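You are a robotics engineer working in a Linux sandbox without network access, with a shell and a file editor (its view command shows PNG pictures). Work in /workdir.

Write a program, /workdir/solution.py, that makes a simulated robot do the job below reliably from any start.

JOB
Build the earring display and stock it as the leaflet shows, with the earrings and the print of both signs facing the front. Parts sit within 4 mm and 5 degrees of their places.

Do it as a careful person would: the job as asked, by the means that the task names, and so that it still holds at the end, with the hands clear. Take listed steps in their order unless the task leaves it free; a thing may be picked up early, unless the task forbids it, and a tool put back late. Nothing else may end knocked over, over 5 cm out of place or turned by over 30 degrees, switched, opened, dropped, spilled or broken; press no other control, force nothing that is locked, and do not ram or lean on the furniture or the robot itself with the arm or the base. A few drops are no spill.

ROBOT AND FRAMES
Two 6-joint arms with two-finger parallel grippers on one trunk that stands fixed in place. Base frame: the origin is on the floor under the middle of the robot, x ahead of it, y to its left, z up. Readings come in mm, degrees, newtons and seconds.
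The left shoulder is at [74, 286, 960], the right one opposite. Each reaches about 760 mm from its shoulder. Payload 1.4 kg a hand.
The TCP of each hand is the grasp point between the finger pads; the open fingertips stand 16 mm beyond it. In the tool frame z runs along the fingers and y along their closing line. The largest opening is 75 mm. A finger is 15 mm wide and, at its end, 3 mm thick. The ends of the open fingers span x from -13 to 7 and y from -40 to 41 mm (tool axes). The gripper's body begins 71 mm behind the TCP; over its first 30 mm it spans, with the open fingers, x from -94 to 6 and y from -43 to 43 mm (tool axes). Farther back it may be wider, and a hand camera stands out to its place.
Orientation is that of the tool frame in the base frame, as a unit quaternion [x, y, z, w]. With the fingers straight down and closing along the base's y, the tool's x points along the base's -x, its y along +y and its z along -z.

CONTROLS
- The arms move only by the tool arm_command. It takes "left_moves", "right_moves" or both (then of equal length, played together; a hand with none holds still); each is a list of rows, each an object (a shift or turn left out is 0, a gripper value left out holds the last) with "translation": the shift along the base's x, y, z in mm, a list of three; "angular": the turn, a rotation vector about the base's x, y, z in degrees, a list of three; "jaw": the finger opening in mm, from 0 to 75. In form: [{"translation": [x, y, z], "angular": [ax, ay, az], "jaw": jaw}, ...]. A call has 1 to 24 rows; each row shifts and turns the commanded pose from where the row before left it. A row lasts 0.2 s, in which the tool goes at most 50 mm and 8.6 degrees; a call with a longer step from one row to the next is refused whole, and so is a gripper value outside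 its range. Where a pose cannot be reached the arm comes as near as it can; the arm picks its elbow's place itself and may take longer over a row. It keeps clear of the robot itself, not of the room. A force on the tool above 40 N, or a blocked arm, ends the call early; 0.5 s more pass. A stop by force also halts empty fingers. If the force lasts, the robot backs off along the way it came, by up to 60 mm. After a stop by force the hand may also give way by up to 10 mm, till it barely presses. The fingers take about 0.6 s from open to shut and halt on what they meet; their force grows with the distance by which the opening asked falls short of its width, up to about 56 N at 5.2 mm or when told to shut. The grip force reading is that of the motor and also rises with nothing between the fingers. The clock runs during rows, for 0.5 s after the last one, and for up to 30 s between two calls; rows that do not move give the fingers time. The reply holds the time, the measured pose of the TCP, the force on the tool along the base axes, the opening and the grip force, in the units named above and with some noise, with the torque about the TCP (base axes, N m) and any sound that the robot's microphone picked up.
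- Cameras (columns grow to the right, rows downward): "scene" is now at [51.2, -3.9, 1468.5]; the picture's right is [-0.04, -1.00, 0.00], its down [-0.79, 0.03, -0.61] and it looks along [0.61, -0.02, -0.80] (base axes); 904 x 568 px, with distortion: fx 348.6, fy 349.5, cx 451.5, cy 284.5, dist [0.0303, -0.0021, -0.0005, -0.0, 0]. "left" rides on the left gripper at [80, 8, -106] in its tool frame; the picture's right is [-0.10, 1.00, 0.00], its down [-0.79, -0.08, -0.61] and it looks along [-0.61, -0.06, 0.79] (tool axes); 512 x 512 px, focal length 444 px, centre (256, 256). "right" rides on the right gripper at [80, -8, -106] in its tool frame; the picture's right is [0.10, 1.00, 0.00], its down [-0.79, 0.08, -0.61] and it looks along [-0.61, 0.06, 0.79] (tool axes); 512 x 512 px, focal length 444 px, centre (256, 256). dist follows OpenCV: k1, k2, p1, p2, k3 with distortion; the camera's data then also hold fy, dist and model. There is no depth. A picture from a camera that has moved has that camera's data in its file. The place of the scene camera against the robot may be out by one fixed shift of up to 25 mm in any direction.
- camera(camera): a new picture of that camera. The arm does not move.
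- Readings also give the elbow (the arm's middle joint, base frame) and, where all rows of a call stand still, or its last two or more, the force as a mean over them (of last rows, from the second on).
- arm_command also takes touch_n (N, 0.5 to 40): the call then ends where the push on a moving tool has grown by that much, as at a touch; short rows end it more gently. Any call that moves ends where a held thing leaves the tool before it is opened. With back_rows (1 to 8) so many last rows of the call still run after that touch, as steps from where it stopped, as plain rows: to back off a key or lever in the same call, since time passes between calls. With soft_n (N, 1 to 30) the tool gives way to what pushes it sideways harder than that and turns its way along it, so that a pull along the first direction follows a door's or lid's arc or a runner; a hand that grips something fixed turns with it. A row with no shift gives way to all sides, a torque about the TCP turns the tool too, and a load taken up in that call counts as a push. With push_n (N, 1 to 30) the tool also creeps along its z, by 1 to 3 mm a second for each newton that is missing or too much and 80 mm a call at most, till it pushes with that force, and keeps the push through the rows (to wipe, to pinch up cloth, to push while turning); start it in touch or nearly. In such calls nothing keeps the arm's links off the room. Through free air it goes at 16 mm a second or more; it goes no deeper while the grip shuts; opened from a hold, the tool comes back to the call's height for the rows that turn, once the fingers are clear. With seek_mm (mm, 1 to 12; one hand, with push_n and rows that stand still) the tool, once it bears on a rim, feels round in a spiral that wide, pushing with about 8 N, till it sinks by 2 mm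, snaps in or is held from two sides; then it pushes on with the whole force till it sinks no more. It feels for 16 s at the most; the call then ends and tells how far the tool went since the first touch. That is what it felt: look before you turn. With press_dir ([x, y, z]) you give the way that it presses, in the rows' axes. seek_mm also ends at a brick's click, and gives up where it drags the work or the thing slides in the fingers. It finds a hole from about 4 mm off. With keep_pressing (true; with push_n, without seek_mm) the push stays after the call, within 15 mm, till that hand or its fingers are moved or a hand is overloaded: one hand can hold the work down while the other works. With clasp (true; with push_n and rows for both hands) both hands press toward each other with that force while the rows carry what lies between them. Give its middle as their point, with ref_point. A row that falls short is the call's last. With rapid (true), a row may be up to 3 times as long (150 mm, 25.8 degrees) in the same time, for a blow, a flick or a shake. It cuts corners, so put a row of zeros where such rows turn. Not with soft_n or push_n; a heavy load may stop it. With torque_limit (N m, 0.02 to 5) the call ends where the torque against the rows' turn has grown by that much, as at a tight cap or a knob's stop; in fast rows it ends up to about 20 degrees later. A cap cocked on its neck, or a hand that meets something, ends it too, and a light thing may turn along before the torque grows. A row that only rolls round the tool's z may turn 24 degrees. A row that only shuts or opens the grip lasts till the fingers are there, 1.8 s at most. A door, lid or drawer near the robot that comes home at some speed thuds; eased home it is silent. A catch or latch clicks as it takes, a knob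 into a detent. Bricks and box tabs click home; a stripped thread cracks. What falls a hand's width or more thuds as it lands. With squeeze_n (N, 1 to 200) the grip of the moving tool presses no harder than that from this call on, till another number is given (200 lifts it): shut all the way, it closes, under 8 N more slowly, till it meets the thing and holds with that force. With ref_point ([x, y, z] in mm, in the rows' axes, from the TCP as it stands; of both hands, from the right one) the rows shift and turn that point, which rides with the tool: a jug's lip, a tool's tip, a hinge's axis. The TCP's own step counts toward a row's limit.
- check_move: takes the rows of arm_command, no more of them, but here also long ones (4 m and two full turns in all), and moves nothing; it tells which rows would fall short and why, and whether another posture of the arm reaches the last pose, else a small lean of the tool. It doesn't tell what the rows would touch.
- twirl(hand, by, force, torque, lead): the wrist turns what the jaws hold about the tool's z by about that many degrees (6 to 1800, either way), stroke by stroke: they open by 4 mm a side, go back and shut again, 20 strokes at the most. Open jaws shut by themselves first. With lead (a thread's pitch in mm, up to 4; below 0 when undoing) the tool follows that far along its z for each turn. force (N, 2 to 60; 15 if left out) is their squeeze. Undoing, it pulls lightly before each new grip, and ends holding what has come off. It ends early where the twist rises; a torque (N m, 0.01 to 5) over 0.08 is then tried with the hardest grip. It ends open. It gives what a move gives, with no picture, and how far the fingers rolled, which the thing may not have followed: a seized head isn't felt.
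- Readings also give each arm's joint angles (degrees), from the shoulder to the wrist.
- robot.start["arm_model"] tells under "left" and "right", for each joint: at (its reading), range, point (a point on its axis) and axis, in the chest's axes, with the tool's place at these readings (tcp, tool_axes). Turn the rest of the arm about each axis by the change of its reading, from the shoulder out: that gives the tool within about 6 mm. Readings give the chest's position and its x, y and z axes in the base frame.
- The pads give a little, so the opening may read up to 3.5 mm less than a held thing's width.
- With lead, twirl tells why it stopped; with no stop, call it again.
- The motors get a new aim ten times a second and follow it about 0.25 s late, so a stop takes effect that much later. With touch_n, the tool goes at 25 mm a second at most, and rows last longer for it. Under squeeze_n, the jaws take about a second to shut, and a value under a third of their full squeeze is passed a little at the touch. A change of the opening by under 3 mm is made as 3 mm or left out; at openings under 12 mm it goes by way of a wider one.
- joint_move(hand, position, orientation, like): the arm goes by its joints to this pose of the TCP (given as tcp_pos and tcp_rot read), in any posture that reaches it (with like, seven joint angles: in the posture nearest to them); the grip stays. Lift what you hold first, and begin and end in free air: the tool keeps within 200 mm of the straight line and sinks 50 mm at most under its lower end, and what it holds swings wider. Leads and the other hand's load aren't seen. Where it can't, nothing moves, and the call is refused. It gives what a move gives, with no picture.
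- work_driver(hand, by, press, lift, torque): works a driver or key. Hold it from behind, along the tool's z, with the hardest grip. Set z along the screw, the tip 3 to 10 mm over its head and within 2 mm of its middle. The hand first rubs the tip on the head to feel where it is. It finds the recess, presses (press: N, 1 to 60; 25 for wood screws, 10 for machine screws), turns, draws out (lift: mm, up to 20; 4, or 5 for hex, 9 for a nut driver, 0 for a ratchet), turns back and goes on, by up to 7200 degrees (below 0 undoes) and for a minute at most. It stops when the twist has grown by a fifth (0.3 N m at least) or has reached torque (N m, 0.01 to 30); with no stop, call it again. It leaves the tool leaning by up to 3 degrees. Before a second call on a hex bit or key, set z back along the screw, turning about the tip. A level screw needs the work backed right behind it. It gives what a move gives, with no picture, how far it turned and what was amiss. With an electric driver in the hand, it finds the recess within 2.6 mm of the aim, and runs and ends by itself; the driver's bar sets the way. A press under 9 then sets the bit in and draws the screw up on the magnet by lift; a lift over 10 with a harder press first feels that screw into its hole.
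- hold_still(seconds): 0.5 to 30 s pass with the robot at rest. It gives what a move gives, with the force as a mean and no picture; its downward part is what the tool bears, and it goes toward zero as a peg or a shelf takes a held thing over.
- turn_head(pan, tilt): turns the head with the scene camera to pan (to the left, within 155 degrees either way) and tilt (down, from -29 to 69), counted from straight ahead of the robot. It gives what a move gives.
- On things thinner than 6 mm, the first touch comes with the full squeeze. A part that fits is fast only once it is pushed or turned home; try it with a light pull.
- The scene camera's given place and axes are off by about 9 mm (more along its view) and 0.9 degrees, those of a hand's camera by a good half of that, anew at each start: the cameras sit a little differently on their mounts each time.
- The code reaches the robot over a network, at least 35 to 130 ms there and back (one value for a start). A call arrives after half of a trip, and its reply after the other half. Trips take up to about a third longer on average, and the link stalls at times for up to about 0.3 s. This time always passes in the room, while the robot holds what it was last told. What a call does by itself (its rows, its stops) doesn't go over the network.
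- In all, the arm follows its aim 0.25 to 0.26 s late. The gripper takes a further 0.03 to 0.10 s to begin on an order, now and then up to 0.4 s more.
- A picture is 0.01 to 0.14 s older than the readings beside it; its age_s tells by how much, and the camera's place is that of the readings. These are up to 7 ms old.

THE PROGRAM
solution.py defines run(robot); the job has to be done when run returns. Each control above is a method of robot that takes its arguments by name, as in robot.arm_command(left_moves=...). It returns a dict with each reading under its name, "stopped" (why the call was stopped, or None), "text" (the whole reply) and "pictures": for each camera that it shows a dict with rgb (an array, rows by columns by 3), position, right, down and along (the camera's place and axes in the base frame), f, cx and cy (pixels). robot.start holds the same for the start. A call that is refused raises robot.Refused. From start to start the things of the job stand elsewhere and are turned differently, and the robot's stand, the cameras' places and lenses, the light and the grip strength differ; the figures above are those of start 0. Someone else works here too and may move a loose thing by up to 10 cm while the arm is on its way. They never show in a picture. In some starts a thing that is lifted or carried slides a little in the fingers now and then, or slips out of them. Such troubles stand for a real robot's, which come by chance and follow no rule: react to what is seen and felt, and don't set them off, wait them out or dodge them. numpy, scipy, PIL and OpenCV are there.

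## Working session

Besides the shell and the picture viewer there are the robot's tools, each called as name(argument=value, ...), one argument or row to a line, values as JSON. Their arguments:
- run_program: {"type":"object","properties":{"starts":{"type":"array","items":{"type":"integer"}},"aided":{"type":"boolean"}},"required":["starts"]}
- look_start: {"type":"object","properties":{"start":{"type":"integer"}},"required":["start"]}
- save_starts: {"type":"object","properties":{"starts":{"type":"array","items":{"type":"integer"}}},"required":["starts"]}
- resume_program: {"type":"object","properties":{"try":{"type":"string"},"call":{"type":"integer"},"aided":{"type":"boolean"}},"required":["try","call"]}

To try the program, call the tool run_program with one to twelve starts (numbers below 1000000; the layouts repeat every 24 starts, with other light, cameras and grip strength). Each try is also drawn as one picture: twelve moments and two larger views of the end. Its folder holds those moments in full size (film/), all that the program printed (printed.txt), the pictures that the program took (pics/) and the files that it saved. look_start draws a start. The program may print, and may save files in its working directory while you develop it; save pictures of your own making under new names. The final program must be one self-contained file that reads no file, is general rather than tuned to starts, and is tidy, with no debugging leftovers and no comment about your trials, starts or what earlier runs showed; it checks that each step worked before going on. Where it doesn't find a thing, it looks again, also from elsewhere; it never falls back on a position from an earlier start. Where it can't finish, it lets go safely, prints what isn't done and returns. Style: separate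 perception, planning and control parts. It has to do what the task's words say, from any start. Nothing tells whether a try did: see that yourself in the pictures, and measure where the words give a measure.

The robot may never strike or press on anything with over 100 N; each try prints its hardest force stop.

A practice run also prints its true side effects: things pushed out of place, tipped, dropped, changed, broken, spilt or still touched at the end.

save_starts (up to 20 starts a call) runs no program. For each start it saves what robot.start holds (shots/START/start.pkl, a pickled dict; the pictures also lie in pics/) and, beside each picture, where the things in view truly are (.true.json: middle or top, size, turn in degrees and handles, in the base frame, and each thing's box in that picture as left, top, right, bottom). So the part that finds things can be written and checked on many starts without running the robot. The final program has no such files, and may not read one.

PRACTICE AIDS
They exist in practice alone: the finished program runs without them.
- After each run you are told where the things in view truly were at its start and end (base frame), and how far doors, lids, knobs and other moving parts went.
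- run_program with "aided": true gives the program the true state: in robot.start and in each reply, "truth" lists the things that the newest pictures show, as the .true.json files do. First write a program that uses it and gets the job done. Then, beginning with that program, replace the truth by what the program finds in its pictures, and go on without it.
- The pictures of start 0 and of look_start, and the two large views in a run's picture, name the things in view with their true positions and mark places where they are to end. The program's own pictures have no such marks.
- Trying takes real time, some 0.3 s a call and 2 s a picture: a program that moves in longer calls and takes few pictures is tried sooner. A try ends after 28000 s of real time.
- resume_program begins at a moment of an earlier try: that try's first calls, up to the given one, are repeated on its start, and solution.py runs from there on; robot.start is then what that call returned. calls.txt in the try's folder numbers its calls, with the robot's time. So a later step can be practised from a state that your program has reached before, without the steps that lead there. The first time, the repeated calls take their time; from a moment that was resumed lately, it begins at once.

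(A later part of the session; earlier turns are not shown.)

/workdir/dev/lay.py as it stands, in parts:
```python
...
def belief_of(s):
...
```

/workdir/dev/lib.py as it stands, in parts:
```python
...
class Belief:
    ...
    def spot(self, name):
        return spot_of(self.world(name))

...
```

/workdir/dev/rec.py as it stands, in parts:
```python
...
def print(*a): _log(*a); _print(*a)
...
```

```bash
cd /workdir/dev; cat src/a_geometry.py src/b_models.py
```

```text
"""Builds the earring display and stocks it as the leaflet shows.

Lengths are in mm and angles in degrees.  A pose is a 4 x 4 matrix; a small change of a pose
is six numbers (shift, rotation vector) in the pose's own axes.
"""
import contextlib
import functools
import itertools

import cv2
import numpy as np
from scipy.spatial.distance import cdist
from scipy.spatial.transform import Rotation

X, Y, Z = np.eye(3)
RAD = np.pi / 180
RANDOM = np.random.default_rng(0)


class Setback(Exception):
    """A step did not work out; it may be tried again."""


class NoWay(Setback):
    """No free way was found for an arm."""


class Blocked(Setback):
    """An arm has stopped because it lagged too far behind its aim."""


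class Slipped(Setback):
    """A thing has slid in the fingers, or out of them."""


# ======================================================================================
# Geometry
# ======================================================================================

def pose(place=(0, 0, 0), axes=None):
    T = np.eye(4)
    T[:3, 3] = place
    if axes is not None:
        T[:3, :3] = axes
    return T


def shift(x=0, y=0, z=0):
    return pose((x, y, z))


def turn(axis, angle):
    return nudge(np.r_[0, 0, 0, np.multiply(axis, angle)])


def nudge(change):
    return pose(change[:3], Rotation.from_rotvec(change[3:], degrees=True).as_matrix())


def turn_about(point, axis, angle):
    return pose(point) @ turn(axis, angle) @ pose(-np.asarray(point))


def inverse(T):
    return np.linalg.inv(T)


def gap(A, B):
    """The change that takes pose A to pose B."""
    D = inverse(A) @ B
    return np.r_[D[:3, 3], Rotation.from_matrix(D[:3, :3]).as_rotvec(degrees=True)]


def between(A, B, steps):
    """Poses on the straight way from A to B, without A itself."""
    return np.array([A @ nudge(gap(A, B) * k / steps) for k in range(1, steps + 1)])


def carry(T, points):
    """Points taken through a pose, or through each of many poses."""
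    if T.ndim == 2:
        return points @ T[:3, :3].T + T[:3, 3]
    return points @ np.swapaxes(T[..., :3, :3], -1, -2) + T[..., None, :3, 3]


def transfer(T):
    """Turns a small change of some pose P into the same change, told in the pose P @ T."""
    M = np.zeros((6, 6))
    M[:3, :3] = M[3:, 3:] = T[:3, :3].T
    M[:3, 3:] = T[:3, :3].T @ np.cross(np.eye(3), T[:3, 3]).T * RAD
    return M


def flat(spots, z=0):
    """The pose of a thing that lies flat, for one or many spots (x, y, yaw)."""
    x, y, yaw = np.moveaxis(np.asarray(spots, float), -1, 0)
    T = np.tile(shift(z=z), x.shape + (1, 1))
    cos, sin = np.cos(yaw * RAD), np.sin(yaw * RAD)
    T[..., 0, 0], T[..., 0, 1], T[..., 0, 3], T[..., 1, 0], T[..., 1, 1], T[..., 1, 3] = cos, -sin, x, sin, cos, y
    return T


def spot_of(T):
    return np.array([T[0, 3], T[1, 3], np.degrees(np.arctan2(T[1, 0], T[0, 0]))])


def wrap(angle, period=360):
    return (angle + period / 2) % period - period / 2


def length(vectors):
    return np.linalg.norm(vectors, axis=-1)


def grid(*spans):
    return np.array(list(itertools.product(*spans)), float)


def dots(a, b, pitch):
    return np.linspace(a, b, int(np.ceil(length(np.subtract(b, a)) / pitch)) + 1)
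# ======================================================================================
# Model of the robot
# ======================================================================================
# Joints: heading, shoulder, elbow, wrist pitch, wrist yaw, roll.

HANDS = ('left', 'right')
SIGN = {'left': 1, 'right': -1}
OTHER = {'left': 'right', 'right': 'left'}
ROOT = {hand: np.array([60., 300 * SIGN[hand], 960]) for hand in HANDS}
SHOULDER_OUT, UPPER_ARM, FOREARM, WRIST, ELBOW_SET = 20., 264., 252.24, 74., 13.76
HUB = np.array([-44., 0, -166.3])
JOINT_LOW = np.array([-110, -80, 24, -87, -87, -117.])
JOINT_HIGH = np.array([110, 115, 168, 87, 87, 117.])
PARKED = {'left': np.array([52, -9, 107, 72, 0, 0.]), 'right': np.array([-22, -18, 112, 76, 0, 0.])}
MOUNT = {'left': nudge([79.6, 7.7, -106.2, -28.43, -31.34, 91.76]),
         'right': nudge([79.6, -7.7, -106.2, -30.57, -27.72, 81.08])}
FOCAL, PIXELS = 444.4, 512
TIP = 15.
WIDE_OPEN = 75.


def arm_links(hand, q):
    """Tool pose, and the shoulder, elbow, wrist and wrist motor, for one or many postures."""
    heading, shoulder, elbow, pitch, yaw, roll = np.moveaxis(np.radians(q), -1, 0)[..., None]
    out = np.cos(heading) * X + np.sin(heading) * Y
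    side = np.cos(heading) * Y - np.sin(heading) * X

    def lean(angle):
        return np.sin(angle) * out + np.cos(angle) * Z

    at_shoulder = ROOT[hand] + SHOULDER_OUT * out
    at_elbow = at_shoulder + UPPER_ARM * lean(shoulder)
    at_wrist = at_elbow + FOREARM * lean(shoulder + elbow - ELBOW_SET * RAD)
    link, inward = lean(shoulder + elbow + pitch), lean(shoulder + elbow + pitch + np.pi / 2)
    hub = at_wrist + WRIST * link
    z = np.cos(yaw) * link + np.sin(yaw) * side
    across = np.cos(yaw) * side - np.sin(yaw) * link
    x = np.cos(roll) * inward + np.sin(roll) * across
    y = np.cos(roll) * across - np.sin(roll) * inward
    T = np.zeros(x.shape[:-1] + (4, 4))
    T[..., :3, :] = np.stack([x, y, z, hub - HUB[0] * x - HUB[2] * z], -1)
    T[..., 3, 3] = 1
    return T, at_shoulder, at_elbow, at_wrist, hub - 68 * inward


def tool_pose(hand, q):
    return arm_links(hand, q)[0]


def joints_for(hand, T):
    """The posture for one or many tool poses; the elbow goes below its range if out of reach."""
    x, z = T[..., :3, 0], T[..., :3, 2]
    hub = T[..., :3, 3] + T[..., :3, :3] @ HUB - ROOT[hand]
    heading = np.arctan2(hub[..., 1], hub[..., 0])[..., None]
    out = np.cos(heading) * X + np.sin(heading) * Y
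    side = np.cos(heading) * Y - np.sin(heading) * X
    pitch = np.arctan2((z * out).sum(-1), z[..., 2]) % (2 * np.pi)
    yaw = np.arcsin(np.clip((z * side).sum(-1), -1, 1))
    r = (hub * out).sum(-1) - WRIST * np.sin(pitch) - SHOULDER_OUT
    h = hub[..., 2] - WRIST * np.cos(pitch)
    cosine = (r * r + h * h - UPPER_ARM ** 2 - FOREARM ** 2) / (2 * UPPER_ARM * FOREARM)
    bend = np.arccos(np.clip(cosine, -1, 1)) - np.maximum(cosine - 1, 0)
    shoulder = np.arctan2(r, h) - np.arctan2(FOREARM * np.sin(bend), UPPER_ARM + FOREARM * np.cos(bend))
    elbow = bend + ELBOW_SET * RAD
    inward = np.cos(pitch)[..., None] * out - np.sin(pitch)[..., None] * Z
    roll = np.arctan2((x * np.cross(z, inward)).sum(-1), (x * inward).sum(-1))
    return np.degrees(np.stack([heading[..., 0], shoulder, elbow, pitch - shoulder - elbow, yaw, roll], -1))


def joint_slack(q):
    """Degrees to the nearest limit; the last ones of the elbow add little reach and count less."""
    bent = q[..., 2] - JOINT_LOW[2]
    return np.minimum(np.minimum(q - JOINT_LOW, JOINT_HIGH - q).min(-1), bent * (bent.clip(0) + 20) / 100)


def jacobian(hand, q):
    """Change of the tool pose for one degree of each joint."""
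    T = tool_pose(hand, np.vstack([q, q + 1e-3 * np.eye(6)]))
    D = inverse(T[0]) @ T[1:]
    return np.vstack([D[:, :3, 3].T, np.array([D[:, 2, 1], D[:, 0, 2], D[:, 1, 0]]) / RAD]) * 1e3


def within_limits(hand, q, low, high):
    """The posture between limits that comes nearest to the tool pose of another, leaning rather than short."""
    tool, weights = tool_pose(hand, q), np.array([1, 1, 1, 1.5, 1.5, 1.5])
    free = np.ones(6, bool)
    while not ((q >= low) & (q <= high)).all():
        free &= (q > low) & (q < high)
        q = q.clip(low, high)
        for _ in range(2):
            J = (jacobian(hand, q) * weights[:, None])[:, free]
            error = gap(tool_pose(hand, q), tool) * weights
            q[free] += np.linalg.solve(J.T @ J + .1 * np.eye(free.sum()), J.T @ error)
    return q


def leverage(hand, q, point):
    """The joint torques, in N mm, for a force at a point and a torque."""
    T, J = tool_pose(hand, q), jacobian(hand, q)
    turning = (T[:3, :3] @ J[3:]).T
    return np.c_[(T[:3, :3] @ J[:3]).T / RAD + np.cross(turning, point - T[:3, 3]), turning]


def sag(hand, q):
    """How far the links give under their own weight, which the motors do not read."""
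    T, _, elbow, wrist, _ = arm_links(hand, q)
    out = np.stack([np.cos(q[..., 0] * RAD), np.sin(q[..., 0] * RAD)], -1)
    palm = T[..., :3, 3] + T[..., :3, :3] @ [-28, 0, -119]
    r = [((p - ROOT[hand])[..., :2] * out).sum(-1) for p in (elbow, wrist, palm)]
    give = np.zeros(q.shape)
    give[..., 1] = 6e-4 * (1.2 * r[0] + .9 * r[1] + r[2])
    give[..., 3] = 4e-3 * (r[2] - r[1])
    return give


# A finger in tool axes, y counted outward from its pad: rows of (z, x from, x to, thickness).
FINGER = np.array([[15, -5.5, 6.5, 2.7], [-13, -31, 6.5, 7.5], [-52, -91, 6.5, 24], [-68, -93, 7, 28]])
PALM = grid((-84, 3), (-43, 43), (-90, -55))


def finger_points():
    points = []
    for a, b in zip(FINGER, FINGER[1:]):
        for z, x0, x1, thick in dots(a, b, 6 if a[0] > 0 else 13)[int(a[0] < 0):]:
            points += [(x0, 0, z), (x1, 0, z), *dots((x0, thick, z), (x1, thick, z), 11)]
    return np.array(points)


FINGER_POINTS = finger_points()
HAND_BALLS = np.array([*[(x, y, -78, 14) for x in (-73, -54, -35, -15) for y in (-32, -11, 11, 32)],
                       *[(-44, 0, z, 31) for z in range(-105, -200, -18)], (-83, 0, -100, 19),
                       *[(x, 0, -128, 9) for x in range(-5, 80, 12)], (88, 0, -117, 25)], float)


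def finger_pair(points, opening):
    outward = points + (0, opening / 2, 0)
    return [outward, outward * (1, -1, 1)]


def arm_balls(hand, q):
    """Centres and radii of balls that cover the links behind the hand."""
    _, shoulder, elbow, wrist, motor = arm_links(hand, q)
    centres = [motor, *np.linspace(wrist, elbow, 7), *np.linspace(elbow, shoulder, 5)[1:]]
    return np.stack(centres, -2), np.array([46, 45, 36, 36, 38, 40, 44, 52, 44, 44, 46, 55.])


def hand_cloud(tool, opening):
    """Centres and radii of balls that stand for the hand."""
    fingers = np.vstack(finger_pair(FINGER_POINTS, opening))
    return carry(tool, np.vstack([fingers, HAND_BALLS[:, :3]])), np.r_[np.zeros(len(fingers)), HAND_BALLS[:, 3]]


def arm_cloud(hand, q, opening):
    (points, radii), (links, link_radii) = hand_cloud(tool_pose(hand, q), opening), arm_balls(hand, q)
    return np.concatenate([points, links], -2), np.r_[radii, link_radii]


def hand_hulls(opening):
    """Convex pieces, in tool axes, of the fingers and the palm."""
    rings = [grid((x0, x1), (0, thick), (z,)) for z, x0, x1, thick in FINGER]
    return [PALM] + [hull for a, b in zip(rings, rings[1:]) for hull in finger_pair(np.vstack([a, b]), opening)]


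# ======================================================================================
# Models of the parts
# ======================================================================================
# A part's origin is the middle of its underside; x runs to the viewer's right, y to the back.

class Shape:
    """Boxes for clearance and occlusion, and dots along the edges that a camera can see."""

    def __init__(self, boxes, edges):
        self.low, self.high = np.array(boxes, float).transpose(1, 0, 2)
        self.bounds = np.array([self.low.min(0), self.high.max(0)])
        self.middle, self.size = self.bounds.mean(0), self.bounds[1] - self.bounds[0]
        rows = []
        for number, (a, b, face, other_face, rim) in enumerate(edges):
            if other_face[2] > face[2]:
                face, other_face = other_face, face
            count = max(1, round(length(b - a) / (3 if length(b - a) < 80 else 4.5) - .5))
            rows += [np.r_[point, (b - a) / length(b - a), face, other_face, rim, number]
                     for point in np.linspace(a, b, count + 2)[1:-1]]
        rows = np.reshape(rows, (-1, 14))
        self.points, self.tangent, self.face, self.other_face = np.split(rows[:, :12], 4, axis=1)
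        self.rim, self.edge = rows[:, 12] > 0, rows[:, 13].astype(int)

    def hides(self, eye, points):
        ray = (points - eye)[:, None] + 1e-9
        a, b = (self.low - eye) / ray, (self.high - eye) / ray
        enter, leave = np.minimum(a, b).max(2), np.maximum(a, b).min(2)
        return ((enter < leave) & (enter < 1) & (leave > 0)).any(1)

    def footprint(self, pitch=1000):
        ring = grid(*self.bounds.T[:2], (0,))[[0, 1, 3, 2, 0]]
        return np.vstack([dots(a, b, pitch)[1:] for a, b in zip(ring, ring[1:])])

    def distance(self, points):
        beyond = np.maximum(self.low - points[:, None], points[:, None] - self.high)
        return (length(np.maximum(beyond, 0)) + np.minimum(beyond.max(2), 0)).min(1)


def box_edges(low, high):
    edges, span, axes = [], np.array([low, high], float), np.eye(3)
    for k, a, b in itertools.product(range(3), (0, 1), (0, 1)):
        i, j = (k + 1) % 3, (k + 2) % 3
        ends = span.copy()
        ends[:, i], ends[:, j] = span[a, i], span[b, j]
        edges.append((*ends, axes[i] * (2 * a - 1), axes[j] * (2 * b - 1), False))
    return edges


def rim_edges(middle, width, depth, up=Z):
    edges = []
    for (normal, along, a, b), way in itertools.product(((X, Y, width, depth), (Y, X, depth, width)), (-1, 1)):
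        centre = middle + way * normal * a / 2
        edges.append((centre - along * b / 2, centre + along * b / 2, up, -way * normal, True))
    return edges


def block(width, depth, height, slots=()):
    box = (-width / 2, -depth / 2, 0), (width / 2, depth / 2, height)
    rims = [edge for x, y, w, d in slots for edge in rim_edges(np.array([x, y, height]), w, d)]
    return Shape([box], box_edges(*box) + rims)


def plate_edges(outline, half):
    """The edges of a plate; its outline runs clockwise as seen from where 'half', half its thickness, points."""
    across, ways = half / length(half), np.roll(outline, -1, 0) - outline
    normals = np.cross(across, ways / length(ways)[:, None])
    edges = []
    for k, point in enumerate(outline):
        edges += [(point + way * half, point + ways[k] + way * half, normals[k], way * across, False)
                  for way in (1, -1)]
        if np.cross(ways[k - 1], ways[k]) @ across < 0:
            edges.append((point - half, point + half, normals[k - 1], normals[k], False))
    return edges


SIDE_X, SIDE_Y, PRICE_Y, CARD_X = 85., 17., -80., 37.
STEP_FRONT = (-72, -29.4, 13.1, 53.1)
STEP_TOP = (31.8, 73.8, 115.8)
TENON_Y, TENON_LENGTH, TENON_HEIGHT = (-52, -9.6, 32.8), 14.8, 12.
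NOTCH_Y, NOTCH_WIDTH, NOTCH_FLOOR, POST_TOP = 63.3, 6.5, 199.5, 215.
HALVING_WIDTH, HALVING_DEPTH = 8., 12.


def stepped_side():
    outline, boxes = [(-72, 0)], []
    for front, back, top, middle in zip(STEP_FRONT, STEP_FRONT[1:], STEP_TOP, TENON_Y):
        a, b, tip = middle - TENON_LENGTH / 2, middle + TENON_LENGTH / 2, top + TENON_HEIGHT
        outline += [(front, top), (a, top), (a, tip), (b, tip), (b, top), (back, top)]
        boxes += [((-3, front, 0), (3, 72, top)), ((-3, a, top), (3, b, tip))]
    front, a, b = STEP_FRONT[3], NOTCH_Y - NOTCH_WIDTH / 2, NOTCH_Y + NOTCH_WIDTH / 2
    outline += [(front, POST_TOP), (a, POST_TOP), (a, NOTCH_FLOOR), (b, NOTCH_FLOOR), (b, POST_TOP),
                (72, POST_TOP), (72, 0)]
    boxes += [((-3, front, 0), (3, 72, NOTCH_FLOOR)), ((-3, front, 0), (3, a, POST_TOP)),
              ((-3, b, 0), (3, 72, POST_TOP))]
    return Shape(boxes, plate_edges(np.c_[np.zeros(len(outline)), outline], 3 * X))


def header_sign():
    a, b, outline = SIDE_X - HALVING_WIDTH / 2, SIDE_X + HALVING_WIDTH / 2, []
    for x0, x1 in ((-b, -a), (a, b)):
        outline += [(x0, 0), (x0, HALVING_DEPTH), (x1, HALVING_DEPTH), (x1, 0)]
    outline += [(110, 0), (110, 44), (-110, 44), (-110, 0)]
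    boxes = [((x0, -2.5, z), (x1, 2.5, 44))
             for x0, x1, z in ((-110, 110, HALVING_DEPTH), (-110, -b, 0), (-a, a, 0), (b, 110, 0))]
    return Shape(boxes, plate_edges(np.insert(outline, 1, 0, axis=1), 2.5 * Y))


# Slots as (x, y, width, depth).
SLOTS = {'base': [(-SIDE_X, SIDE_Y, 7, 146), (SIDE_X, SIDE_Y, 7, 146), (0, PRICE_Y, 52, 3)],
         'shelf': [(-SIDE_X, 0, 7, 17), (SIDE_X, 0, 7, 17), (-CARD_X, 0, 57, 3), (CARD_X, 0, 57, 3)]}
REST_SLOTS = [*[(x, y, 57, 3) for y in (-105.5, -35.5) for x in (-87, 0, 87)], (0, 35, 52, 3), (0, 105.5, 222, 6)]
SHAPES = {
    'base': block(230, 200, 20, SLOTS['base']),
    'side': stepped_side(),
    'shelf': block(200, 36, 12, SLOTS['shelf']),
    'card': block(55, 2, 60),
    'price': block(50, 2, 42),
    'header': header_sign(),
    'side rest': block(130, 165, 14),
    'card rest': block(260, 250, 18, REST_SLOTS),
}

# How the parts come: name, rest, and place in that rest.
SUPPLY = [('side 1', 'side rest', shift(-40, 0, 4)), ('side 2', 'side rest', shift(40, 0, 4)),
          *[(f'card {3 * row + column + 1}', 'card rest', shift(87 * (column - 1), 70 * row - 105.5, 4))
            for row in range(2) for column in range(3)],
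          ('price', 'card rest', shift(0, 35, 4)), ('header', 'card rest', shift(0, 105.5, 4))]
SIDES = ['side 1', 'side 2']
SHELVES = [f'shelf {k + 1}' for k in range(3)]
CARDS = [f'card {k + 1}' for k in range(6)]
# The leaflet's cards, left and right, from the bottom shelf up.
STOCK = (('pink', 'teal'), ('white', 'pink'), ('teal', 'white'))
SLOT_DEPTH = {'side': 12., 'price': 12., 'card': 9.}
CARD_LEAN = 6.


def kind_of(name):
    return name.rstrip(' 0123456789')


def shape_of(name):
    return SHAPES[kind_of(name)]


def thickness_of(name):
    return shape_of(name).size[:2].min()


def apart(name, spots, other, other_spot):
    """The widest gap, seen from above, between a thing at many spots and another thing; below zero if they overlap."""
    def one_way(box, visitor, T):
        points = carry(T, shape_of(visitor).footprint())[..., :2]
        return (np.maximum(points.min(-2), -points.max(-2)) - shape_of(box).size[:2] / 2).max(-1)

    return np.maximum(one_way(other, name, inverse(flat(other_spot)) @ flat(spots)),
                      one_way(name, other, flat(spots * (0, 0, -1)) @ flat((other_spot - spots * (1, 1, 0)))))
```

```bash
cd /workdir/dev; ls; ls /workdir/runs | tail -12; cat rf.py lay.py all.sh q9.py; for d in /workdir/runs/03[3-6]*; do echo $d; grep LEANS $d/say.txt | tail -1 | cut -c1-300; done
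```

```text
a2.py
all.sh
build.py
c1.py
c2.py
c3.py
cal1.pkl
cal2.pkl
cal3.pkl
cl.py
cl2.py
d20.py
dg.py
dv.py
e1.py
e10.py
e2.py
e3.py
e4.py
e5.py
e6.py
e7.py
e8.py
e9.py
ed.py
edges.py
exp.py
f0.py
f1.py
f2.py
fake.py
fan.py
fc.py
g0.py
geo0.py
geo1.py
jl.py
k1.py
k2.py
k3.py
k4.py
kin0.py
lay.py
layouts.pkl
le.py
le2.py
lib.py
ln.py
ln2.py
m0.py
m1.py
m2.py
m3.py
m4.py
m5.py
m6.py
m7.py
mounts.pkl
p1.py
pathchk.py
pk.py
placed.pkl
q1.py
q2.py
q3.py
q4.py
q5.py
q6.py
q7.py
q8.py
q9.py
reach.py
rec.py
rf.py
s0.py
s1.py
s2.py
s3.py
s4.py
sh.py
sheet.py
src
src_035
st1.py
st2.py
t0.py
t1.py
t2.py
tl.py
tq.py
v0.py
w1.py
w2.py
w3.py
xlib.py
y1.py
y2.py
y3.py
y4.py
z1.py
z2.py
029_start52
030_start52
031_start33
032_start38
032_start55
035_start36
035_start38
035_start47
036_start24
036_start40
036_start41
036_start56
from lib import *
import glob
from PIL import Image
def load(run,n):
    run=glob.glob('../runs/%s*'%run)[0]
    B=object.__new__(Belief); B.__dict__=pickle.load(open('%s/b%04d.pkl'%(run,n),'rb')); B.cov=B.cov.astype(float)
    subjects,names,share,count=pickle.load(open('%s/n%04d.pkl'%(run,n),'rb')); views=[]
    for k in range(n-count+1,n+1):
        f=glob.glob('%s/raw%04d_*.png'%(run,k))[0]; views.append(View(B,f[:-4].split('_')[-1],np.array(Image.open(f).convert('RGB'))))
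    return B,views,list(subjects),[str(n) for n in names]
if __name__=='__main__':
    B,views,subjects,names=load(sys.argv[1],int(sys.argv[2])); ims=[]
    print([B.spread(n,views[0].frame) for n in subjects])
    for k in (1,1,2,4):
        b=B.copy(); b.cov=b.cov*k*k; t=time.time(); f=best_fit(b,views,names); print(k,'%.2f %.1f %.2fs'%(f.share(),f.surprise,time.time()-t),[gap(B.relative(n,views[0].frame),f.belief.relative(n,views[0].frame)) for n in subjects]); ims+=[draw_fit(v,[f],1) for v in views]
    save_sheet(ims,4)
from lib import *
LAY=pickle.load(open('layouts.pkl','rb'))
def belief_of(s):
    B=Belief()
    for h in HANDS: B.read[h]=np.array([20*SIGN[h],-10,100,70,0,0.]); B.opening[h]=75
    T=LAY[s]; from_truth(B,T)
    if 'side rest' not in B.parent:
        B.put('side rest','table',flat((740,270,-90)),lying(1,1))
        for n,r,l in SUPPLY[:2]: B.put(n,r,l,np.zeros(6))
    fan=[t['centre'] for t in T if 'fan van' in t['name']]; fan=fan[0] if fan else {8:(537,-616),13:(437,-766),18:(437,-666),21:(487,-716),1:(537,-716),3:(537,-716)}[s]
    return B,fan[0]-157,fan[1]+216
def top(B,edge,right,k=.42,extra=()):
    im=np.full((int(720*k),int(1000*k),3),255,np.uint8); px=lambda P:np.c_[(right+1000-P[:,1]-20)*k,(edge+620-P[:,0])*k].astype(np.int32)
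    cv2.polylines(im,[px(np.array([[edge,right+1100],[edge,right],[1100,right]]))],False,(0,0,0),1)
    for h in HANDS: cv2.circle(im,tuple(px(ROOT[h][None])[0].tolist()),int(531*k),(200,200,255),1)
    for n,T,c in [(n,B.world(n),(0,120,0)) for n in B.things()]+list(extra):
        s=SHAPES[kind_of(n)]; P=carry(T,grid(*s.bounds.T[:2],(0,))[[0,1,3,2]]); cv2.polylines(im,[px(P)],True,c,1)
        if n=='base': cv2.polylines(im,[px(carry(T,np.array([[-26,-80,0],[26,-80,0.]])))],False,c,2)
    return im
if __name__=='__main__':
    ims=[]
    for s in range(24):
        B,e,r=belief_of(s); im=top(B,e,r); cv2.putText(im,str(s),(5,20),0,.6,(255,0,0),2); ims.append(im)
    save_sheet(ims,4)
export OMP_NUM_THREADS=1 OPENBLAS_NUM_THREADS=1
n=$#; a=(); b=(); i=0; for s in "$@"; do if (( i%2 )); then b+=($s); else a+=($s); fi; i=$((i+1)); done
python3 fake.py ${a[@]} > /tmp/a.txt 2>&1 & python3 fake.py ${b[@]} > /tmp/b.txt 2>&1; wait; cat /tmp/a.txt /tmp/b.txt | sort -n
from rf import *
run,h,nb,name,holder,way=sys.argv[1],sys.argv[2],int(sys.argv[3]),sys.argv[4],sys.argv[5],int(sys.argv[6])
L=pickle.load(open('/workdir/runs/%s/log.pkl'%run,'rb')); B=load(run,nb)[0]; seat=slot_seat(name,holder,way*CARD_X,0,11); C=None
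def show(q,t):
    b=B.copy(); b.read[h]=q; b.lost_motion[h]*=0; print(t,seat.miss(b,1).round(1),seat.miss(b,-1).round(1),q.round(1))
for n,nm,kw,r in L:
    if 'time' not in r: continue
    T=pose(r[h+'_tcp_pos'],Rotation.from_quat(r[h+'_tcp_rot']).as_matrix())
    if C is None: C=T.copy()
    rows=kw.get(h+'_moves',[])
    if n==nb+1: show(B.read[h],'now ')
    for x in rows:
        C[:3,3]+=x.get('translation',0); C[:3,:3]=Rotation.from_rotvec(x.get('angular',[0,0,0]),degrees=True).as_matrix()@C[:3,:3]
        if n==nb+1: show(joints_for(h,C),'cmd ')
    if n==nb+1: show(joints_for(h,T),'end '); break
    if r['stopped'] and rows: C=T.copy()
/workdir/runs/035_start36
1332 LEANS [0.4, 0.4, 2.2, 2.3, 2.1, 1.3] ['/0', '/0', '/2', '/2', '/2', '/1']
/workdir/runs/035_start38
1340 LEANS [-0.2, 1.7, 0.5, 0.6, 2.3, 0.3] ['/1', '/1', '/0', '/0', '/2', '/0']
/workdir/runs/035_start47
/workdir/runs/036_start24
/workdir/runs/036_start40
1275 LEANS [0.3, 0.7, 0.4, 0.2, 0.2, 0.2] ['/0', '/0', '/0', '/0', '/0', '/0']
/workdir/runs/036_start41
/workdir/runs/036_start56
1515 LEANS [-0.2, 0.3, 0.7, 0.6, 0.1, 1.0] ['/0', '/0', '/1', '/0', '/0', '/2']
```

```bash
cd /workdir/dev; cat /workdir/runs/036_start41/say.txt | cut -c1-200 | head -40; cat /workdir/runs/036_start41/printed.txt | tail -20; python3 - <<'E'
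from lay import *
for s in range(24):
    B,e,r=belief_of(s); print(s,B.spot('base').round(),round(e),round(r), B.spot('card rest').round(), B.spot('side rest').round())
E
```

```text
   search card rest 0.64 [ 532. -297.  -89.]
   search side rest 0.71 [782. 245. -86.]
   search base 0.80 [ 645.   11. -174.]
   search shelf 1 0.75 [433. 268.  81.]
   search shelf 2 0.77 [549. 288.  85.]
   search shelf 3 0.76 [440. -39. 111.]
12   look 0.17 s2.2 card rest=0.13/52 side rest=0.28/20 base=0.19/164 shelf 1=0.00/0 shelf 2=0.07/39 shelf 3=0.00/0 BAD
Trying again: the left camera does not find the base.
23 calibrated left [-0.4,-0.9,-1.,-4.3,-2.2,0.6] [5.1,0.6,-0.8,0.1,-0.6,0.2]
32 calibrated right [-1.4,0.3,-0.9,-0.8,-0.1,-1.3] [5.9,2.,-8.1,-0.2,0.2,0.2]
33 WORKPLACE [658.2,5.7,-174.4] [430.,-25.,-90.] 47
33 PARK shelf 3 [451.,-41.6,110.1] [620.,415.,160.] left 8.54
41 close 60.00 [-0.,-0.5,0.1,-0.1,-0.1,0.1]
45 held 35.10 [-1.4,0.1,0.7,0.1,-0.3,0.2]
Trying again: no hold on the base is in reach.
56 WORKPLACE [658.1,4.6,-174.3] [430.,-25.,-90.] 48
Trying again: no hold on the base is in reach.
58 WORKPLACE [658.1,4.6,-174.3] [430.,-25.,-90.] 49
Trying again: no hold on the base is in reach.
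60 WORKPLACE [658.1,4.6,-174.3] [430.,-25.,-90.] 48
Trying again: no hold on the base is in reach.
62 WORKPLACE [658.1,4.6,-174.3] [430.,-25.,-90.] 48
Trying again: no hold on the base is in reach.
64 WORKPLACE [658.1,4.6,-174.3] [430.,-25.,-90.] 47
Trying again: no hold on the base is in reach.
66 WORKPLACE [658.1,4.6,-174.3] [430.,-25.,-90.] 45
Trying again: no hold on the base is in reach.
68 WORKPLACE [658.1,4.6,-174.3] [430.,-25.,-90.] 51
Trying again: no hold on the base is in reach.
70 WORKPLACE [658.1,4.6,-174.3] [430.,-25.,-90.] 48
Trying again: no hold on the base is in reach.
72 WORKPLACE [658.1,4.6,-174.3] [430.,-25.,-90.] 50
Trying again: no hold on the base is in reach.
74 WORKPLACE [658.1,4.6,-174.3] [430.,-25.,-90.] 48
Trying again: no hold on the base is in reach.
76 WORKPLACE [658.1,4.6,-174.3] [430.,-25.,-90.] 48
Giving up: no hold on the base is in reach.  Not done: base, side 1, side 2, shelf 1, shelf 2, shelf 3, card 1, card 2, card 3, card 4, card 5, card 6, price, header, card rest, upright cards.
end t=183
Trying again: the left camera does not find the base.
Trying again: no hold on the base is in reach.
Trying again: no hold on the base is in reach.
Trying again: no hold on the base is in reach.
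Trying again: no hold on the base is in reach.
Trying again: no hold on the base is in reach.
Trying again: no hold on the base is in reach.
Trying again: no hold on the base is in reach.
Trying again: no hold on the base is in reach.
Trying again: no hold on the base is in reach.
Trying again: no hold on the base is in reach.
Trying again: no hold on the base is in reach.
Giving up: no hold on the base is in reach.  Not done: base, side 1, side 2, shelf 1, shelf 2, shelf 3, card 1, card 2, card 3, card 4, card 5, card 6, price, header, card rest, upright cards.
0 [657. -45. -87.] 380 -500 [ 527. -346.  -87.] [741. 218. -72.]
1 [ 640.  -35. -109.] 380 -500 [ 569. -310.  -88.] [668. 247. -70.]
2 [637.  60. 107.] 380 -400 [ 529. -246.  -92.] [740. 270. -90.]
3 [666. -39.  88.] 380 -500 [ 530. -328.  -90.] [651. 185. -89.]
4 [550. -24. -92.] 330 -500 [ 560. -319.  -78.] [624. 205. -82.]
5 [607.  66. 180.] 330 -450 [ 554. -265.  -99.] [616. 276. -75.]
6 [577. -61. -94.] 330 -500 [ 549. -339.  -88.] [ 648.  197. -108.]
7 [574. -43.  19.] 330 -500 [ 544. -331.  -86.] [620. 214. -79.]
8 [619.  39. -86.] 380 -400 [ 561. -232.  -90.] [ 742.  295. -109.]
9 [611.  41. -94.] 380 -400 [ 554. -249.  -88.] [636. 296. -82.]
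10 [549.  95. -82.] 330 -350 [ 532. -189.  -88.] [ 656.  354. -104.]
11 [609. -53. -82.] 330 -500 [ 564. -334.  -87.] [700. 180. -89.]
12 [521. 106. 103.] 330 -350 [ 536. -197.  -92.] [702. 334. -99.]
13 [489. -98. -89.] 280 -550 [ 479. -362.  -91.] [ 654.  163. -116.]
14 [604.  -4. -95.] 330 -450 [ 586. -289.  -89.] [ 668.  219. -102.]
15 [549. -42. -95.] 280 -500 [ 506. -329.  -92.] [ 545.  199. -101.]
16 [556.  59.  85.] 330 -400 [ 568. -236.  -90.] [620. 313. -91.]
17 [ 644.   19. -173.] 380 -450 [ 534. -289.  -88.] [775. 253. -85.]
18 [546.   1. -77.] 280 -450 [ 515. -297.  -91.] [602. 262. -94.]
19 [534. -33. -86.] 280 -500 [ 495. -327.  -96.] [556. 206. -74.]
20 [ 523. -105.  -87.] 280 -550 [ 507. -397.  -87.] [586. 186. -59.]
21 [524. -46. -79.] 330 -500 [ 559. -320.  -84.] [586. 184. -86.]
22 [ 516. -110.  -94.] 280 -550 [ 468. -389.  -86.] [612. 152. -90.]
23 [577.  64. 162.] 330 -400 [ 542. -224.  -88.] [ 630.  339. -115.]
```

```bash
cd /workdir/dev; cat src/c_belief.py src/e_survey.py; cat fake.py
```

```text
# ======================================================================================
# Perception: what is believed about the robot and the things
# ======================================================================================

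JOINT_OFFSET_SPREAD = np.array([.9, .9, 1.4, 2.2, 1.8, 2.3])
TOOL_SPREAD = np.array([1.3, 1.3, 1.3, .25, .25, .25])
MOUNT_SPREAD = np.array([4, 4, 4, .3, .3, .3])
BACKLASH = np.array([.1, 0, 0, 0, .05, .05])
PLAY = np.array([.13, .07, .07, .15, .15, .2])
FLEX = np.array([.06, .06, .08, .5, .5, .5]) / 1000
FORCE_SPREAD = np.array([1.2, 1.2, 2.5])
SCENE_SPREAD = np.array([12, 12, 14, .7, .7, .7])
BENCH_HEIGHT, BENCH_SPREAD = 740., 6.


def lying(place, yaw):
    """Spread of a thing that lies flat on the table."""
    return np.array([place, place, .03, .01, .01, yaw])


# How much each kind of part moves in its seat when the display is touched.
SHIFTINESS = {'base': lying(.15, .05), 'side': [.15, .3, .05, .05, .5, .1], 'shelf': [.4, .4, .1, .02, .05, .15],
              'card': [.2, .1, .05, .7, .05, .1], 'price': [.1, .1, .05, .3, .05, .1],
              'header': [.5, .3, .1, .5, .05, .1]}


class Belief:
    """A tree of poses with one joint Gaussian error (an extended Kalman filter).

    The six numbers of '<hand> arm' are the offsets of its joint readings.  '<hand>' is the
    tool, whose own small error fades as the arm moves, and '<hand> camera' rides on it.
    """

    def __init__(self):
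        self.parent, self.local, self.rows = {}, {}, {}
        self.cov = np.zeros((0, 0))
        self.read, self.offset, self.lost_motion, self.opening = {}, {}, {}, {}
        self.put('table', None, shift(z=BENCH_HEIGHT), [0, 0, BENCH_SPREAD, 0, 0, 0])
        self.put('head', None, np.eye(4), np.zeros(6))
        self.put('scene camera', 'head', np.eye(4), SCENE_SPREAD)
        for hand in HANDS:
            self.offset[hand], self.lost_motion[hand] = np.zeros(6), np.zeros(6)
            self.put(f'{hand} arm', None, np.eye(4), JOINT_OFFSET_SPREAD)
            self.put(hand, f'{hand} arm', np.eye(4), TOOL_SPREAD)
            self.put(f'{hand} camera', hand, MOUNT[hand], MOUNT_SPREAD)

    def copy(self):
        twin = object.__new__(Belief)
        twin.__dict__ = {key: value.copy() for key, value in self.__dict__.items()}
        return twin

    def adopt(self, other):
        self.__dict__ = other.__dict__

    def things(self):
        return [name for name in self.parent if kind_of(name) in SHAPES]

    def riders(self, name):
        """Everything that stands in, or is held by, the named thing or hand."""
        direct = [other for other in self.things() if self.parent[other] == name]
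        return direct + [rider for other in direct for rider in self.riders(other)]

    def family(self, name):
        """The thing that stands on the table or is in a hand, with all that rides on it."""
        while self.parent[name] not in ('table', *HANDS):
            name = self.parent[name]
        return [name] + self.riders(name)

    def true_joints(self, hand):
        q = self.read[hand]
        return q + self.offset[hand] + sag(hand, q) + self.lost_motion[hand]

    def as_read(self, hand, q):
        return q - self.offset[hand] - sag(hand, q)

    def world(self, name):
        if name.endswith(' arm'):
            return tool_pose(name[:-4], self.true_joints(name[:-4]))
        parent = self.parent[name]
        return self.world(parent) @ self.local[name] if parent else self.local[name]

    def spot(self, name):
        return spot_of(self.world(name))

    def on_table(self, spots):
        return flat(spots, self.local['table'][2, 3])

    def relative(self, name, frame):
        return inverse(self.world(frame)) @ self.world(name)

    def sensitivity(self, name, frame=None):
        """How the pose, absolute or against a frame, changes with the whole state."""
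        if frame:
            return self.sensitivity(name) - transfer(self.relative(name, frame)) @ self.sensitivity(frame)
        parent = self.parent[name]
        J = transfer(self.local[name]) @ self.sensitivity(parent) if parent else np.zeros((6, len(self.cov)))
        J[:, self.rows[name]] = jacobian(name[:-4], self.true_joints(name[:-4])) if name.endswith(' arm') \
            else np.eye(6)
        return J

    def spread(self, name, frame=None):
        J = self.sensitivity(name, frame)
        return np.sqrt(np.einsum('ij,jk,ik->i', J, self.cov, J).clip(0))

    def put(self, name, parent, local, spread):
        """Sets a pose afresh, forgetting what was known of it."""
        if name not in self.rows:
            self.rows[name] = slice(len(self.cov), len(self.cov) + 6)
            self.cov = np.pad(self.cov, (0, 6))
        self.parent[name], self.local[name] = parent, local
        self.cov[self.rows[name]] = self.cov[:, self.rows[name]] = 0
        self.loosen(name, spread)

    def loosen(self, name, spread, about=(0, 0, 0)):
        """Allows for a thing having shifted, and turned about a point of its own."""
        root = transfer(inverse(pose(about))) * spread
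        self.cov[self.rows[name], self.rows[name]] += root @ root.T

    def allow_slip(self, name, amount):
        """Allows for a held thing having slid and turned between the pads."""
        across = X if kind_of(name) == 'side' else Y
        self.loosen(name, amount * np.r_[.6 - .55 * across, .1 + 1.2 * across], inverse(self.local[name])[:3, 3])

    def allow_slide(self, name, way):
        """Allows for a held thing having slid down between the pads by some such way."""
        self.loosen_together({name: np.r_[way * self.world(name)[2, :3], 0, 0, 0]})

    def loosen_together(self, changes):
        """Allows for several things having made these changes in step."""
        change = np.zeros(len(self.cov))
        for name, own in changes.items():
            change[self.rows[name]] = own
        self.cov += np.outer(change, change)

    def strain(self, hand, point):
        """Allows for the arm having bent under a change of the force at a point."""
        bending = FLEX[:, None] * leverage(hand, self.true_joints(hand), point)[:, :3] * FORCE_SPREAD
        self.loosen_joints(hand, np.c_[bending, np.diag(PLAY)])
        self.loosen(hand, .3 * TOOL_SPREAD)

    def loosen_joints(self, hand, changes):
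        root = jacobian(hand, self.true_joints(hand)) @ changes
        self.cov[self.rows[hand], self.rows[hand]] += root @ root.T

    def hand_over(self, name, parent):
        """Hangs a thing on another parent without moving it."""
        F = np.eye(len(self.cov))
        F[self.rows[name]] = self.sensitivity(name, parent)
        self.local[name], self.parent[name] = self.relative(name, parent), parent
        self.cov = F @ self.cov @ F.T

    def moved(self, name, spot):
        """The belief as it would be with a thing lying elsewhere."""
        twin = self.copy()
        twin.parent[name], twin.local[name] = 'table', flat(spot)
        return twin

    def swap_ends(self, name):
        """Calls the other end of a symmetrical thing its right one."""
        signs = np.ones(len(self.cov))
        signs[self.rows[name]] = -1, -1, 1, -1, -1, 1
        self.local[name], self.cov = self.local[name] @ turn(Z, 180), self.cov * np.outer(signs, signs)

    def set_joints(self, hand, q):
        step = q - self.read.get(hand, q)
        self.read[hand] = q
        self.lost_motion[hand] = np.clip(self.lost_motion[hand] - step, -BACKLASH, BACKLASH)
        moved = max(0, length(step) - .1)
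        keep = np.exp(-moved / 40 - .03 * min(moved, 1))
        self.local[hand] = nudge(keep * gap(np.eye(4), self.local[hand]))
        self.cov[self.rows[hand]] *= keep
        self.cov[:, self.rows[hand]] *= keep
        self.loosen(hand, TOOL_SPREAD * np.sqrt(1 - keep ** 2))
        self.loosen_joints(hand, np.diag(keep * np.minimum(np.abs(step), PLAY)))

    def changed(self, change):
        twin = self.copy()
        for name, rows in self.rows.items():
            if name.endswith(' arm'):
                twin.offset[name[:-4]] = self.offset[name[:-4]] + change[rows]
            elif np.abs(change[rows]).max() > 1e-6:
                twin.local[name] = self.local[name] @ nudge(change[rows])
        return twin

    def cov_root(self):
        values, vectors = np.linalg.eigh(self.cov)
        return (vectors * np.sqrt(values.clip(0)))[:, values > 1e-7]

    def sighted(self, name, spot, camera):
        """Takes in that a camera sees a thing lie at a spot; that spot shares in the camera's error."""
        self.put(name, 'table', flat(spot), lying(100, 20))
        eye = self.relative(camera, name)[:3, 3]
        J = self.sensitivity(name, camera)
        self.take_in(np.vstack([J[:2] - np.outer(eye[:2] / eye[2], J[2]), J[5]]), np.zeros(3), (3, 3, 1.4))

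    def take_in(self, J, surprise, spread):
        """Takes in measurements that change by J with the state and are off what was believed by a surprise."""
        gain = np.linalg.solve(J @ self.cov @ J.T + np.diag(np.square(spread)), J @ self.cov).T
        self.cov = self.cov - gain @ J @ self.cov
        self.adopt(self.changed(gain @ surprise))
# ======================================================================================
# Perception: surveying the table with the scene camera
# ======================================================================================

GRAIN = 2.
MAP_CORNER, MAP_SHAPE = np.array([900., 700.]), (350, 700)
LOOSE_THINGS = ['card rest', 'side rest', 'base', *SHELVES]


def map_places(cells):
    return MAP_CORNER - GRAIN * cells


def map_cells(points):
    return (MAP_CORNER - points[..., :2]) / GRAIN


def whole_cells(points):
    return map_cells(np.array(points)).astype(int).clip(0, np.subtract(MAP_SHAPE, 1))


def play_in_rest(name):
    return np.array([.3, .6, .1, .1, .6, .2] if kind_of(name) == 'side' else [.6, .3, .1, 1.5, .1, .4])


def loose_shelves(belief):
    return [name for name in SHELVES if belief.parent[name] == 'table']


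def stencil(kind):
    """A filter that answers to a thing seen from above: to its dark slots, or to a rest's dark outline."""
    shape = SHAPES[kind]
    steps = GRAIN * np.arange(-(length(shape.size) // (2 * GRAIN) + 8), length(shape.size) // (2 * GRAIN) + 9)

    def box(x, y, width, depth, grown=0):
        across, along = (np.clip((size / 2 + grown - np.abs(steps + middle)) / GRAIN + .5, 0, 1)
                         for middle, size in ((x, width), (y, depth)))
        return np.outer(across, along)

    whole = (0, 0, *shape.size[:2])
    if kind in SLOTS:
        dark = sum(box(*slot) / np.sqrt(box(*slot).sum()) for slot in SLOTS[kind])
        light = box(*whole, -3) - sum(box(*slot, 4) for slot in SLOTS[kind]).clip(0, 1)
        return (dark / dark.sum() - 1.5 * light / light.sum()).astype(np.float32)
    dark, light = box(*whole) - box(*whole, -10), box(*whole, 12) - box(*whole)
    return (dark / dark.sum() - light / light.sum()).astype(np.float32)


class Survey:
    """One picture of the scene camera, and a map of the table made from it."""

    def __init__(self, belief, picture):
        self.belief = belief
        head = pose(picture['position'], np.c_[picture['right'], picture['down'], picture['along']])
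        head[:3, :3] = Rotation.from_matrix(head[:3, :3]).as_matrix()
        belief.loosen('scene camera', SCENE_SPREAD * min(.3, .05 + length(gap(belief.local['head'], head)[3:]) / 60))
        belief.local['head'] = head
        focal, centre, rgb = picture['f'], (picture['cx'], picture['cy']), np.ascontiguousarray(picture['rgb'])
        lens, plain = (np.array([[focal, 0, centre[0]], [0, fy, centre[1]], [0, 0, 1]])
                       for fy in (picture.get('fy', focal), focal))
        rgb = cv2.undistort(rgb, lens, np.array(picture.get('dist', np.zeros(5)), float), None, plain)
        self.view = View(belief, 'scene', rgb, focal, centre, rgb.shape[1::-1])

    def colours_at(self, points):
        return sample(self.view.image, self.view.project(carry(inverse(self.belief.world(self.view.frame)), points)))

    def from_above(self, height):
        """The logarithm of each colour, mapped for a plane at a height over the table."""
        places = map_places(np.moveaxis(np.indices(MAP_SHAPE), 0, -1))
        level = np.full(MAP_SHAPE, self.belief.world('table')[2, 3] + height)
        return np.log(15 + self.colours_at(np.dstack([places, level])))

    def proposals(self, kind, count=8):
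        """The spots that look most like a kind of thing."""
        light = self.from_above(SHAPES[kind].size[2] * (1 if kind in SLOTS else .5))[..., 1]
        if kind in SLOTS:
            feature = cv2.morphologyEx(light, cv2.MORPH_BLACKHAT, np.ones((7, 7), np.uint8)).clip(0, .35)
        else:
            feature = (np.percentile(light, 75) - light).clip(.35, .9).astype(np.float32)
        pattern = cv2.GaussianBlur(stencil(kind), (0, 0), .8)
        yaws = np.arange(0, 360 if kind == 'base' else 180, 2.5)
        middle = (len(pattern) - 1) / 2
        turned = (cv2.warpAffine(pattern, cv2.getRotationMatrix2D((middle, middle), yaw, 1), pattern.shape)
                  for yaw in yaws)
        scores = np.array([cv2.filter2D(feature, -1, kernel, borderType=cv2.BORDER_REPLICATE) for kernel in turned])
        best, spots = scores.max(0), []
        for _ in range(count):
            cell = np.array(np.unravel_index(best.argmax(), MAP_SHAPE))
            spots.append(np.r_[map_places(cell), yaws[scores[:, cell[0], cell[1]].argmax()]])
            cv2.circle(best, cell[::-1].tolist(), 12, -9., -1)
        return spots

    def fit(self, belief, name):
        names = belief.family(name)
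        return Fit(belief, lambda guess: dots_of_things(guess, [self.view], names))

    def in_place(self, name):
        """Whether a thing still is about where it was last seen."""
        trial = self.belief.copy()
        trial.loosen(name, lying(2, .7))
        return self.fit(trial, name).share() > .45

    def guesses(self, name, spot):
        """Beliefs with a thing at a spot, each way round that looks alike from above."""
        for spin in {'shelf': [0], 'card rest': [0, 90, 180, 270]}.get(kind_of(name), [0, 180]):
            guess = self.belief.copy()
            guess.sighted(name, spot + (0, 0, spin), self.view.frame)
            guess.loosen(name, lying(6, 3) * (kind_of(name) not in SLOTS))
            for part, rest, place in SUPPLY:
                if rest == name and name not in self.belief.parent:
                    guess.put(part, rest, place, play_in_rest(part))
            yield guess

    def search(self, name, others):
        """Looks for a thing all over the table, where none of the others is."""
        belief, fits = self.belief, []
        if name in belief.parent and belief.riders(name):
            fits += [self.fit(loosened(belief, [name], freedom), name) for freedom in (8, 25)]
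        spots = [spot for spot in self.proposals(kind_of(name), 20)
                 if all(apart(name, spot, other, belief.spot(other)) > -8 for other in others)]
        for spot in spots[:12]:
            if all(fit.share() < .58 for fit in fits):
                fits += [self.fit(guess, name) for guess in self.guesses(name, spot)]
        best = max(fits, key=Fit.share, default=None)
        self.note(name, best, spots) #D
        if best is None or best.share() < .48:
            return False
        belief.adopt(best.belief)
        belief.loosen(name, lying(2, .7))
        return True

    def locate(self):
        """Brings the places of all that lies on the table up to date, and tells what was not found."""
        lying_about = [name for name in LOOSE_THINGS if self.belief.parent.get(name, 'table') == 'table']
        found = [name for name in lying_about if name in self.belief.parent and self.in_place(name)]
        for name in lying_about:
            if name not in found and self.search(name, found):
                found.append(name)
        return [name for name in lying_about if name not in found]

    def card_colours(self):
        """The two greenest cards are teal, the two reddest pink."""
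        face = grid(np.arange(-22, 23, 4), (-1,), np.arange(24, 57, 4))
        colours = self.colours_at(np.array([carry(self.belief.world(card), face) for card in CARDS]))
        redness = np.median(np.log((colours[..., 0] + 15) / (colours[..., 1] + 15)), axis=1)
        return {CARDS[k]: ('teal', 'white', 'pink')[rank // 2] for rank, k in enumerate(redness.argsort())}

    def bench(self):
        belief, logs = self.belief, self.from_above(0)
        points = np.vstack([carry(belief.world(name), grid(*shape_of(name).bounds.T)) for name in belief.things()])
        (front, right, _), (back, left, _) = points.min(0), points.max(0)
        (first_row, first), (_, last) = whole_cells([[front + 15, left], [front, right]])
        # The light drops most at the lower rim of the table's front edge.
        light = np.median(logs.mean(2)[first_row:, first:last], axis=1)
        edge = map_places(first_row + 3 + (light[:-6] - light[6:]).argmax())[0] + 12
        smooth = cv2.GaussianBlur(logs, (0, 0), 1)
        busy = np.hypot(*np.gradient(smooth, axis=(0, 1))).max(2) > .045
        for name in loose_shelves(belief):
            outline = map_cells(carry(belief.world(name), shape_of(name).footprint() * (1.15, 2.1, 1)))
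            busy &= cv2.fillConvexPoly(np.ones(MAP_SHAPE, np.uint8), outline[:, ::-1].astype(np.int32), 0) > 0
        (far_row, beside), (near_row, _) = whole_cells([[back - 30, left + 25], [edge + 15, 0]])
        left += 25 + GRAIN * np.argmax(np.r_[busy[far_row:near_row, beside::-1].sum(0) > 3, True])
        return Bench(min(edge, front), back, left, right, belief.world('table')[2, 3], busy)


class Bench:
    """The patch of table that the job's things take up.  All that lies beyond it is to be left alone."""

    def __init__(self, front, back, left, right, top, busy):
        self.front, self.left, self.right = front, left, right
        self.free = GRAIN * cv2.distanceTransform((~busy).astype(np.uint8), cv2.DIST_L2, 3)
        self.fence = Shape([((back + 25, -2000, 0), (2000, 2000, 2000)), ((290, -2000, 0), (2000, right - 105, 1300)),
                            ((330, self.left, 0), (2000, 2000, top + 90))], [])

    def beyond_front(self, points):
        return self.front - points[..., 0]

    def room(self, points):
        """How far points are from the end of the bare table."""
        rows, columns = np.moveaxis(whole_cells(points), -1, 0)
        return np.min([self.free[rows, columns] - 2, -self.beyond_front(points),
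                       self.left - points[..., 1], points[..., 1] - self.right], axis=0)
# kinematic dry run of the planning on the stored layouts
from lay import *
import lib
class FakeBench:
    def __init__(s,B,e,r):
        P=np.vstack([carry(B.world(n),grid(*shape_of(n).bounds.T)) for n in B.things()]); (_,right,_),(back,left,_)=P.min(0),P.max(0)
        s.b=Bench(e,back,max(left+25,r+965),right,740,np.zeros(MAP_SHAPE,bool)|(np.arange(700)<(700-r-985)/2)); 
class FakeRobot:
    def __init__(s): s.start=None
def make(s):
    B,e,r=belief_of(s); rig=object.__new__(Rig); rig.belief=B; rig.robot=FakeRobot(); rig.grip_force={h:50. for h in HANDS}; rig.tool_reading={}
    for h in HANDS:
        B.offset[h]=RANDOM.normal(0,1,6)*JOINT_OFFSET_SPREAD*.8; B.read[h]=B.as_read(h,PARKED[h]); rig.tool_reading[h]=np.eye(4)
        B.put(h+' arm',None,np.eye(4),JOINT_OFFSET_SPREAD/5); B.put(h+' camera',h,MOUNT[h],MOUNT_SPREAD/10)
    rig.arms={h:Arm(rig,h) for h in HANDS}
    job=object.__new__(Job); job.rig=rig; job.belief=B; job.hands=Hands(rig); job.sliding=Sliding(job.hands); job.bench=FakeBench(B,e,r).b; job.hands.fence=job.bench.fence; job.drawn=False; job.rest_home=None
    return job
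LOG=[]
def put_joints(a,q):
    sl=joint_slack(a.belief.as_read(a.hand,np.array(q))).min(); a.belief.read[a.hand]=a.belief.as_read(a.hand,q[-1]); a.belief.read[a.hand]+=q[-1]-a.joints
    if sl<0: LOG.append('LIMIT%s%.0f'%(a.hand[0],sl))
Arm.move=lambda a,q,free=True:put_joints(a,q)
Arm.bear=lambda a,t,l,p:put_joints(a,a.posture_for(np.array(t)))
Arm.relax=lambda a:None
def set_jaw(a,j,squeeze=200): a.jaw=j; a.belief.opening[a.hand]=j if j else {31.:26.5}.get(a.opening,0)
def grips(H,h,n): H.arms[h].jaw=0; H.belief.opening[h]=thickness_of(n); return True
Hands.grips=grips
Arm.set_jaw=set_jaw
def look(H,cams,*subjects,**k):
    B=H.belief; names=list(dict.fromkeys(n for s in subjects for n in steady_family(B,s)))
    for h in cams:
        B2,c=foresee(B,h,B.true_joints(h),names); B.cov=B2.cov
        if c<15: LOG.append('fewdots%d'%c)
    return True
Hands.look=look; Hands.truth=lambda *a:''
def say(H,*a):
    if a[0] in('INSTALL','STAND','DRAW'): LOG.append('%s%s:%s%.0f'%(a[0][0] if a[0][0]!='I' else '',a[1][:2],a[2][0],a[3]))
    if a[0] in('RIM','PUSH'): LOG.append('%s%s%d'%(a[0],a[1][0],a[2]))
    if a[0] in('PARK','STAGE'): LOG.append(a[0])
    if a[0]=='WORKPLACE': LOG.append(str(a[2].round().astype(int)))
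Hands.say=say; lib.card_lean=lambda *a:6.; Rig.wait=lambda *a:0; Arm.creep=lambda a,w:a.glide(pose(w)@a.belief.world(a.hand))
def catch(F,end,attempt): F.arm.glide(F.tool_for(F.seat.approach(7))); F.arm.glide(F.tool_for(np.eye(4)))
Fitting.catch=catch
for s in [int(a) for a in sys.argv[1:]]:
    LOG.clear(); t=time.time(); job=make(s); B=job.belief; col=dict(zip(CARDS,'teal white pink teal pink white'.split()))
    try:
        job.place_base(seats_in_order(B,col))
        job.seats=seats_in_order(B,col)
        for seat in job.seats: job.install(seat)
        job.return_rest(); job.leaning_cards()
        for c in CARDS: B.local[c]=upright(B,c,6)
        for c in CARDS: job.stand_up(c)
        for h in HANDS: job.hands.park(h)
    except Setback as e: LOG.append('FAIL '+str(e)); pickle.dump((B.__dict__,job.bench),open('/tmp/fail%d.pkl'%s,'wb'))
    print(s,' '.join(LOG),'t%.0f'%(time.time()-t),flush=True)
```

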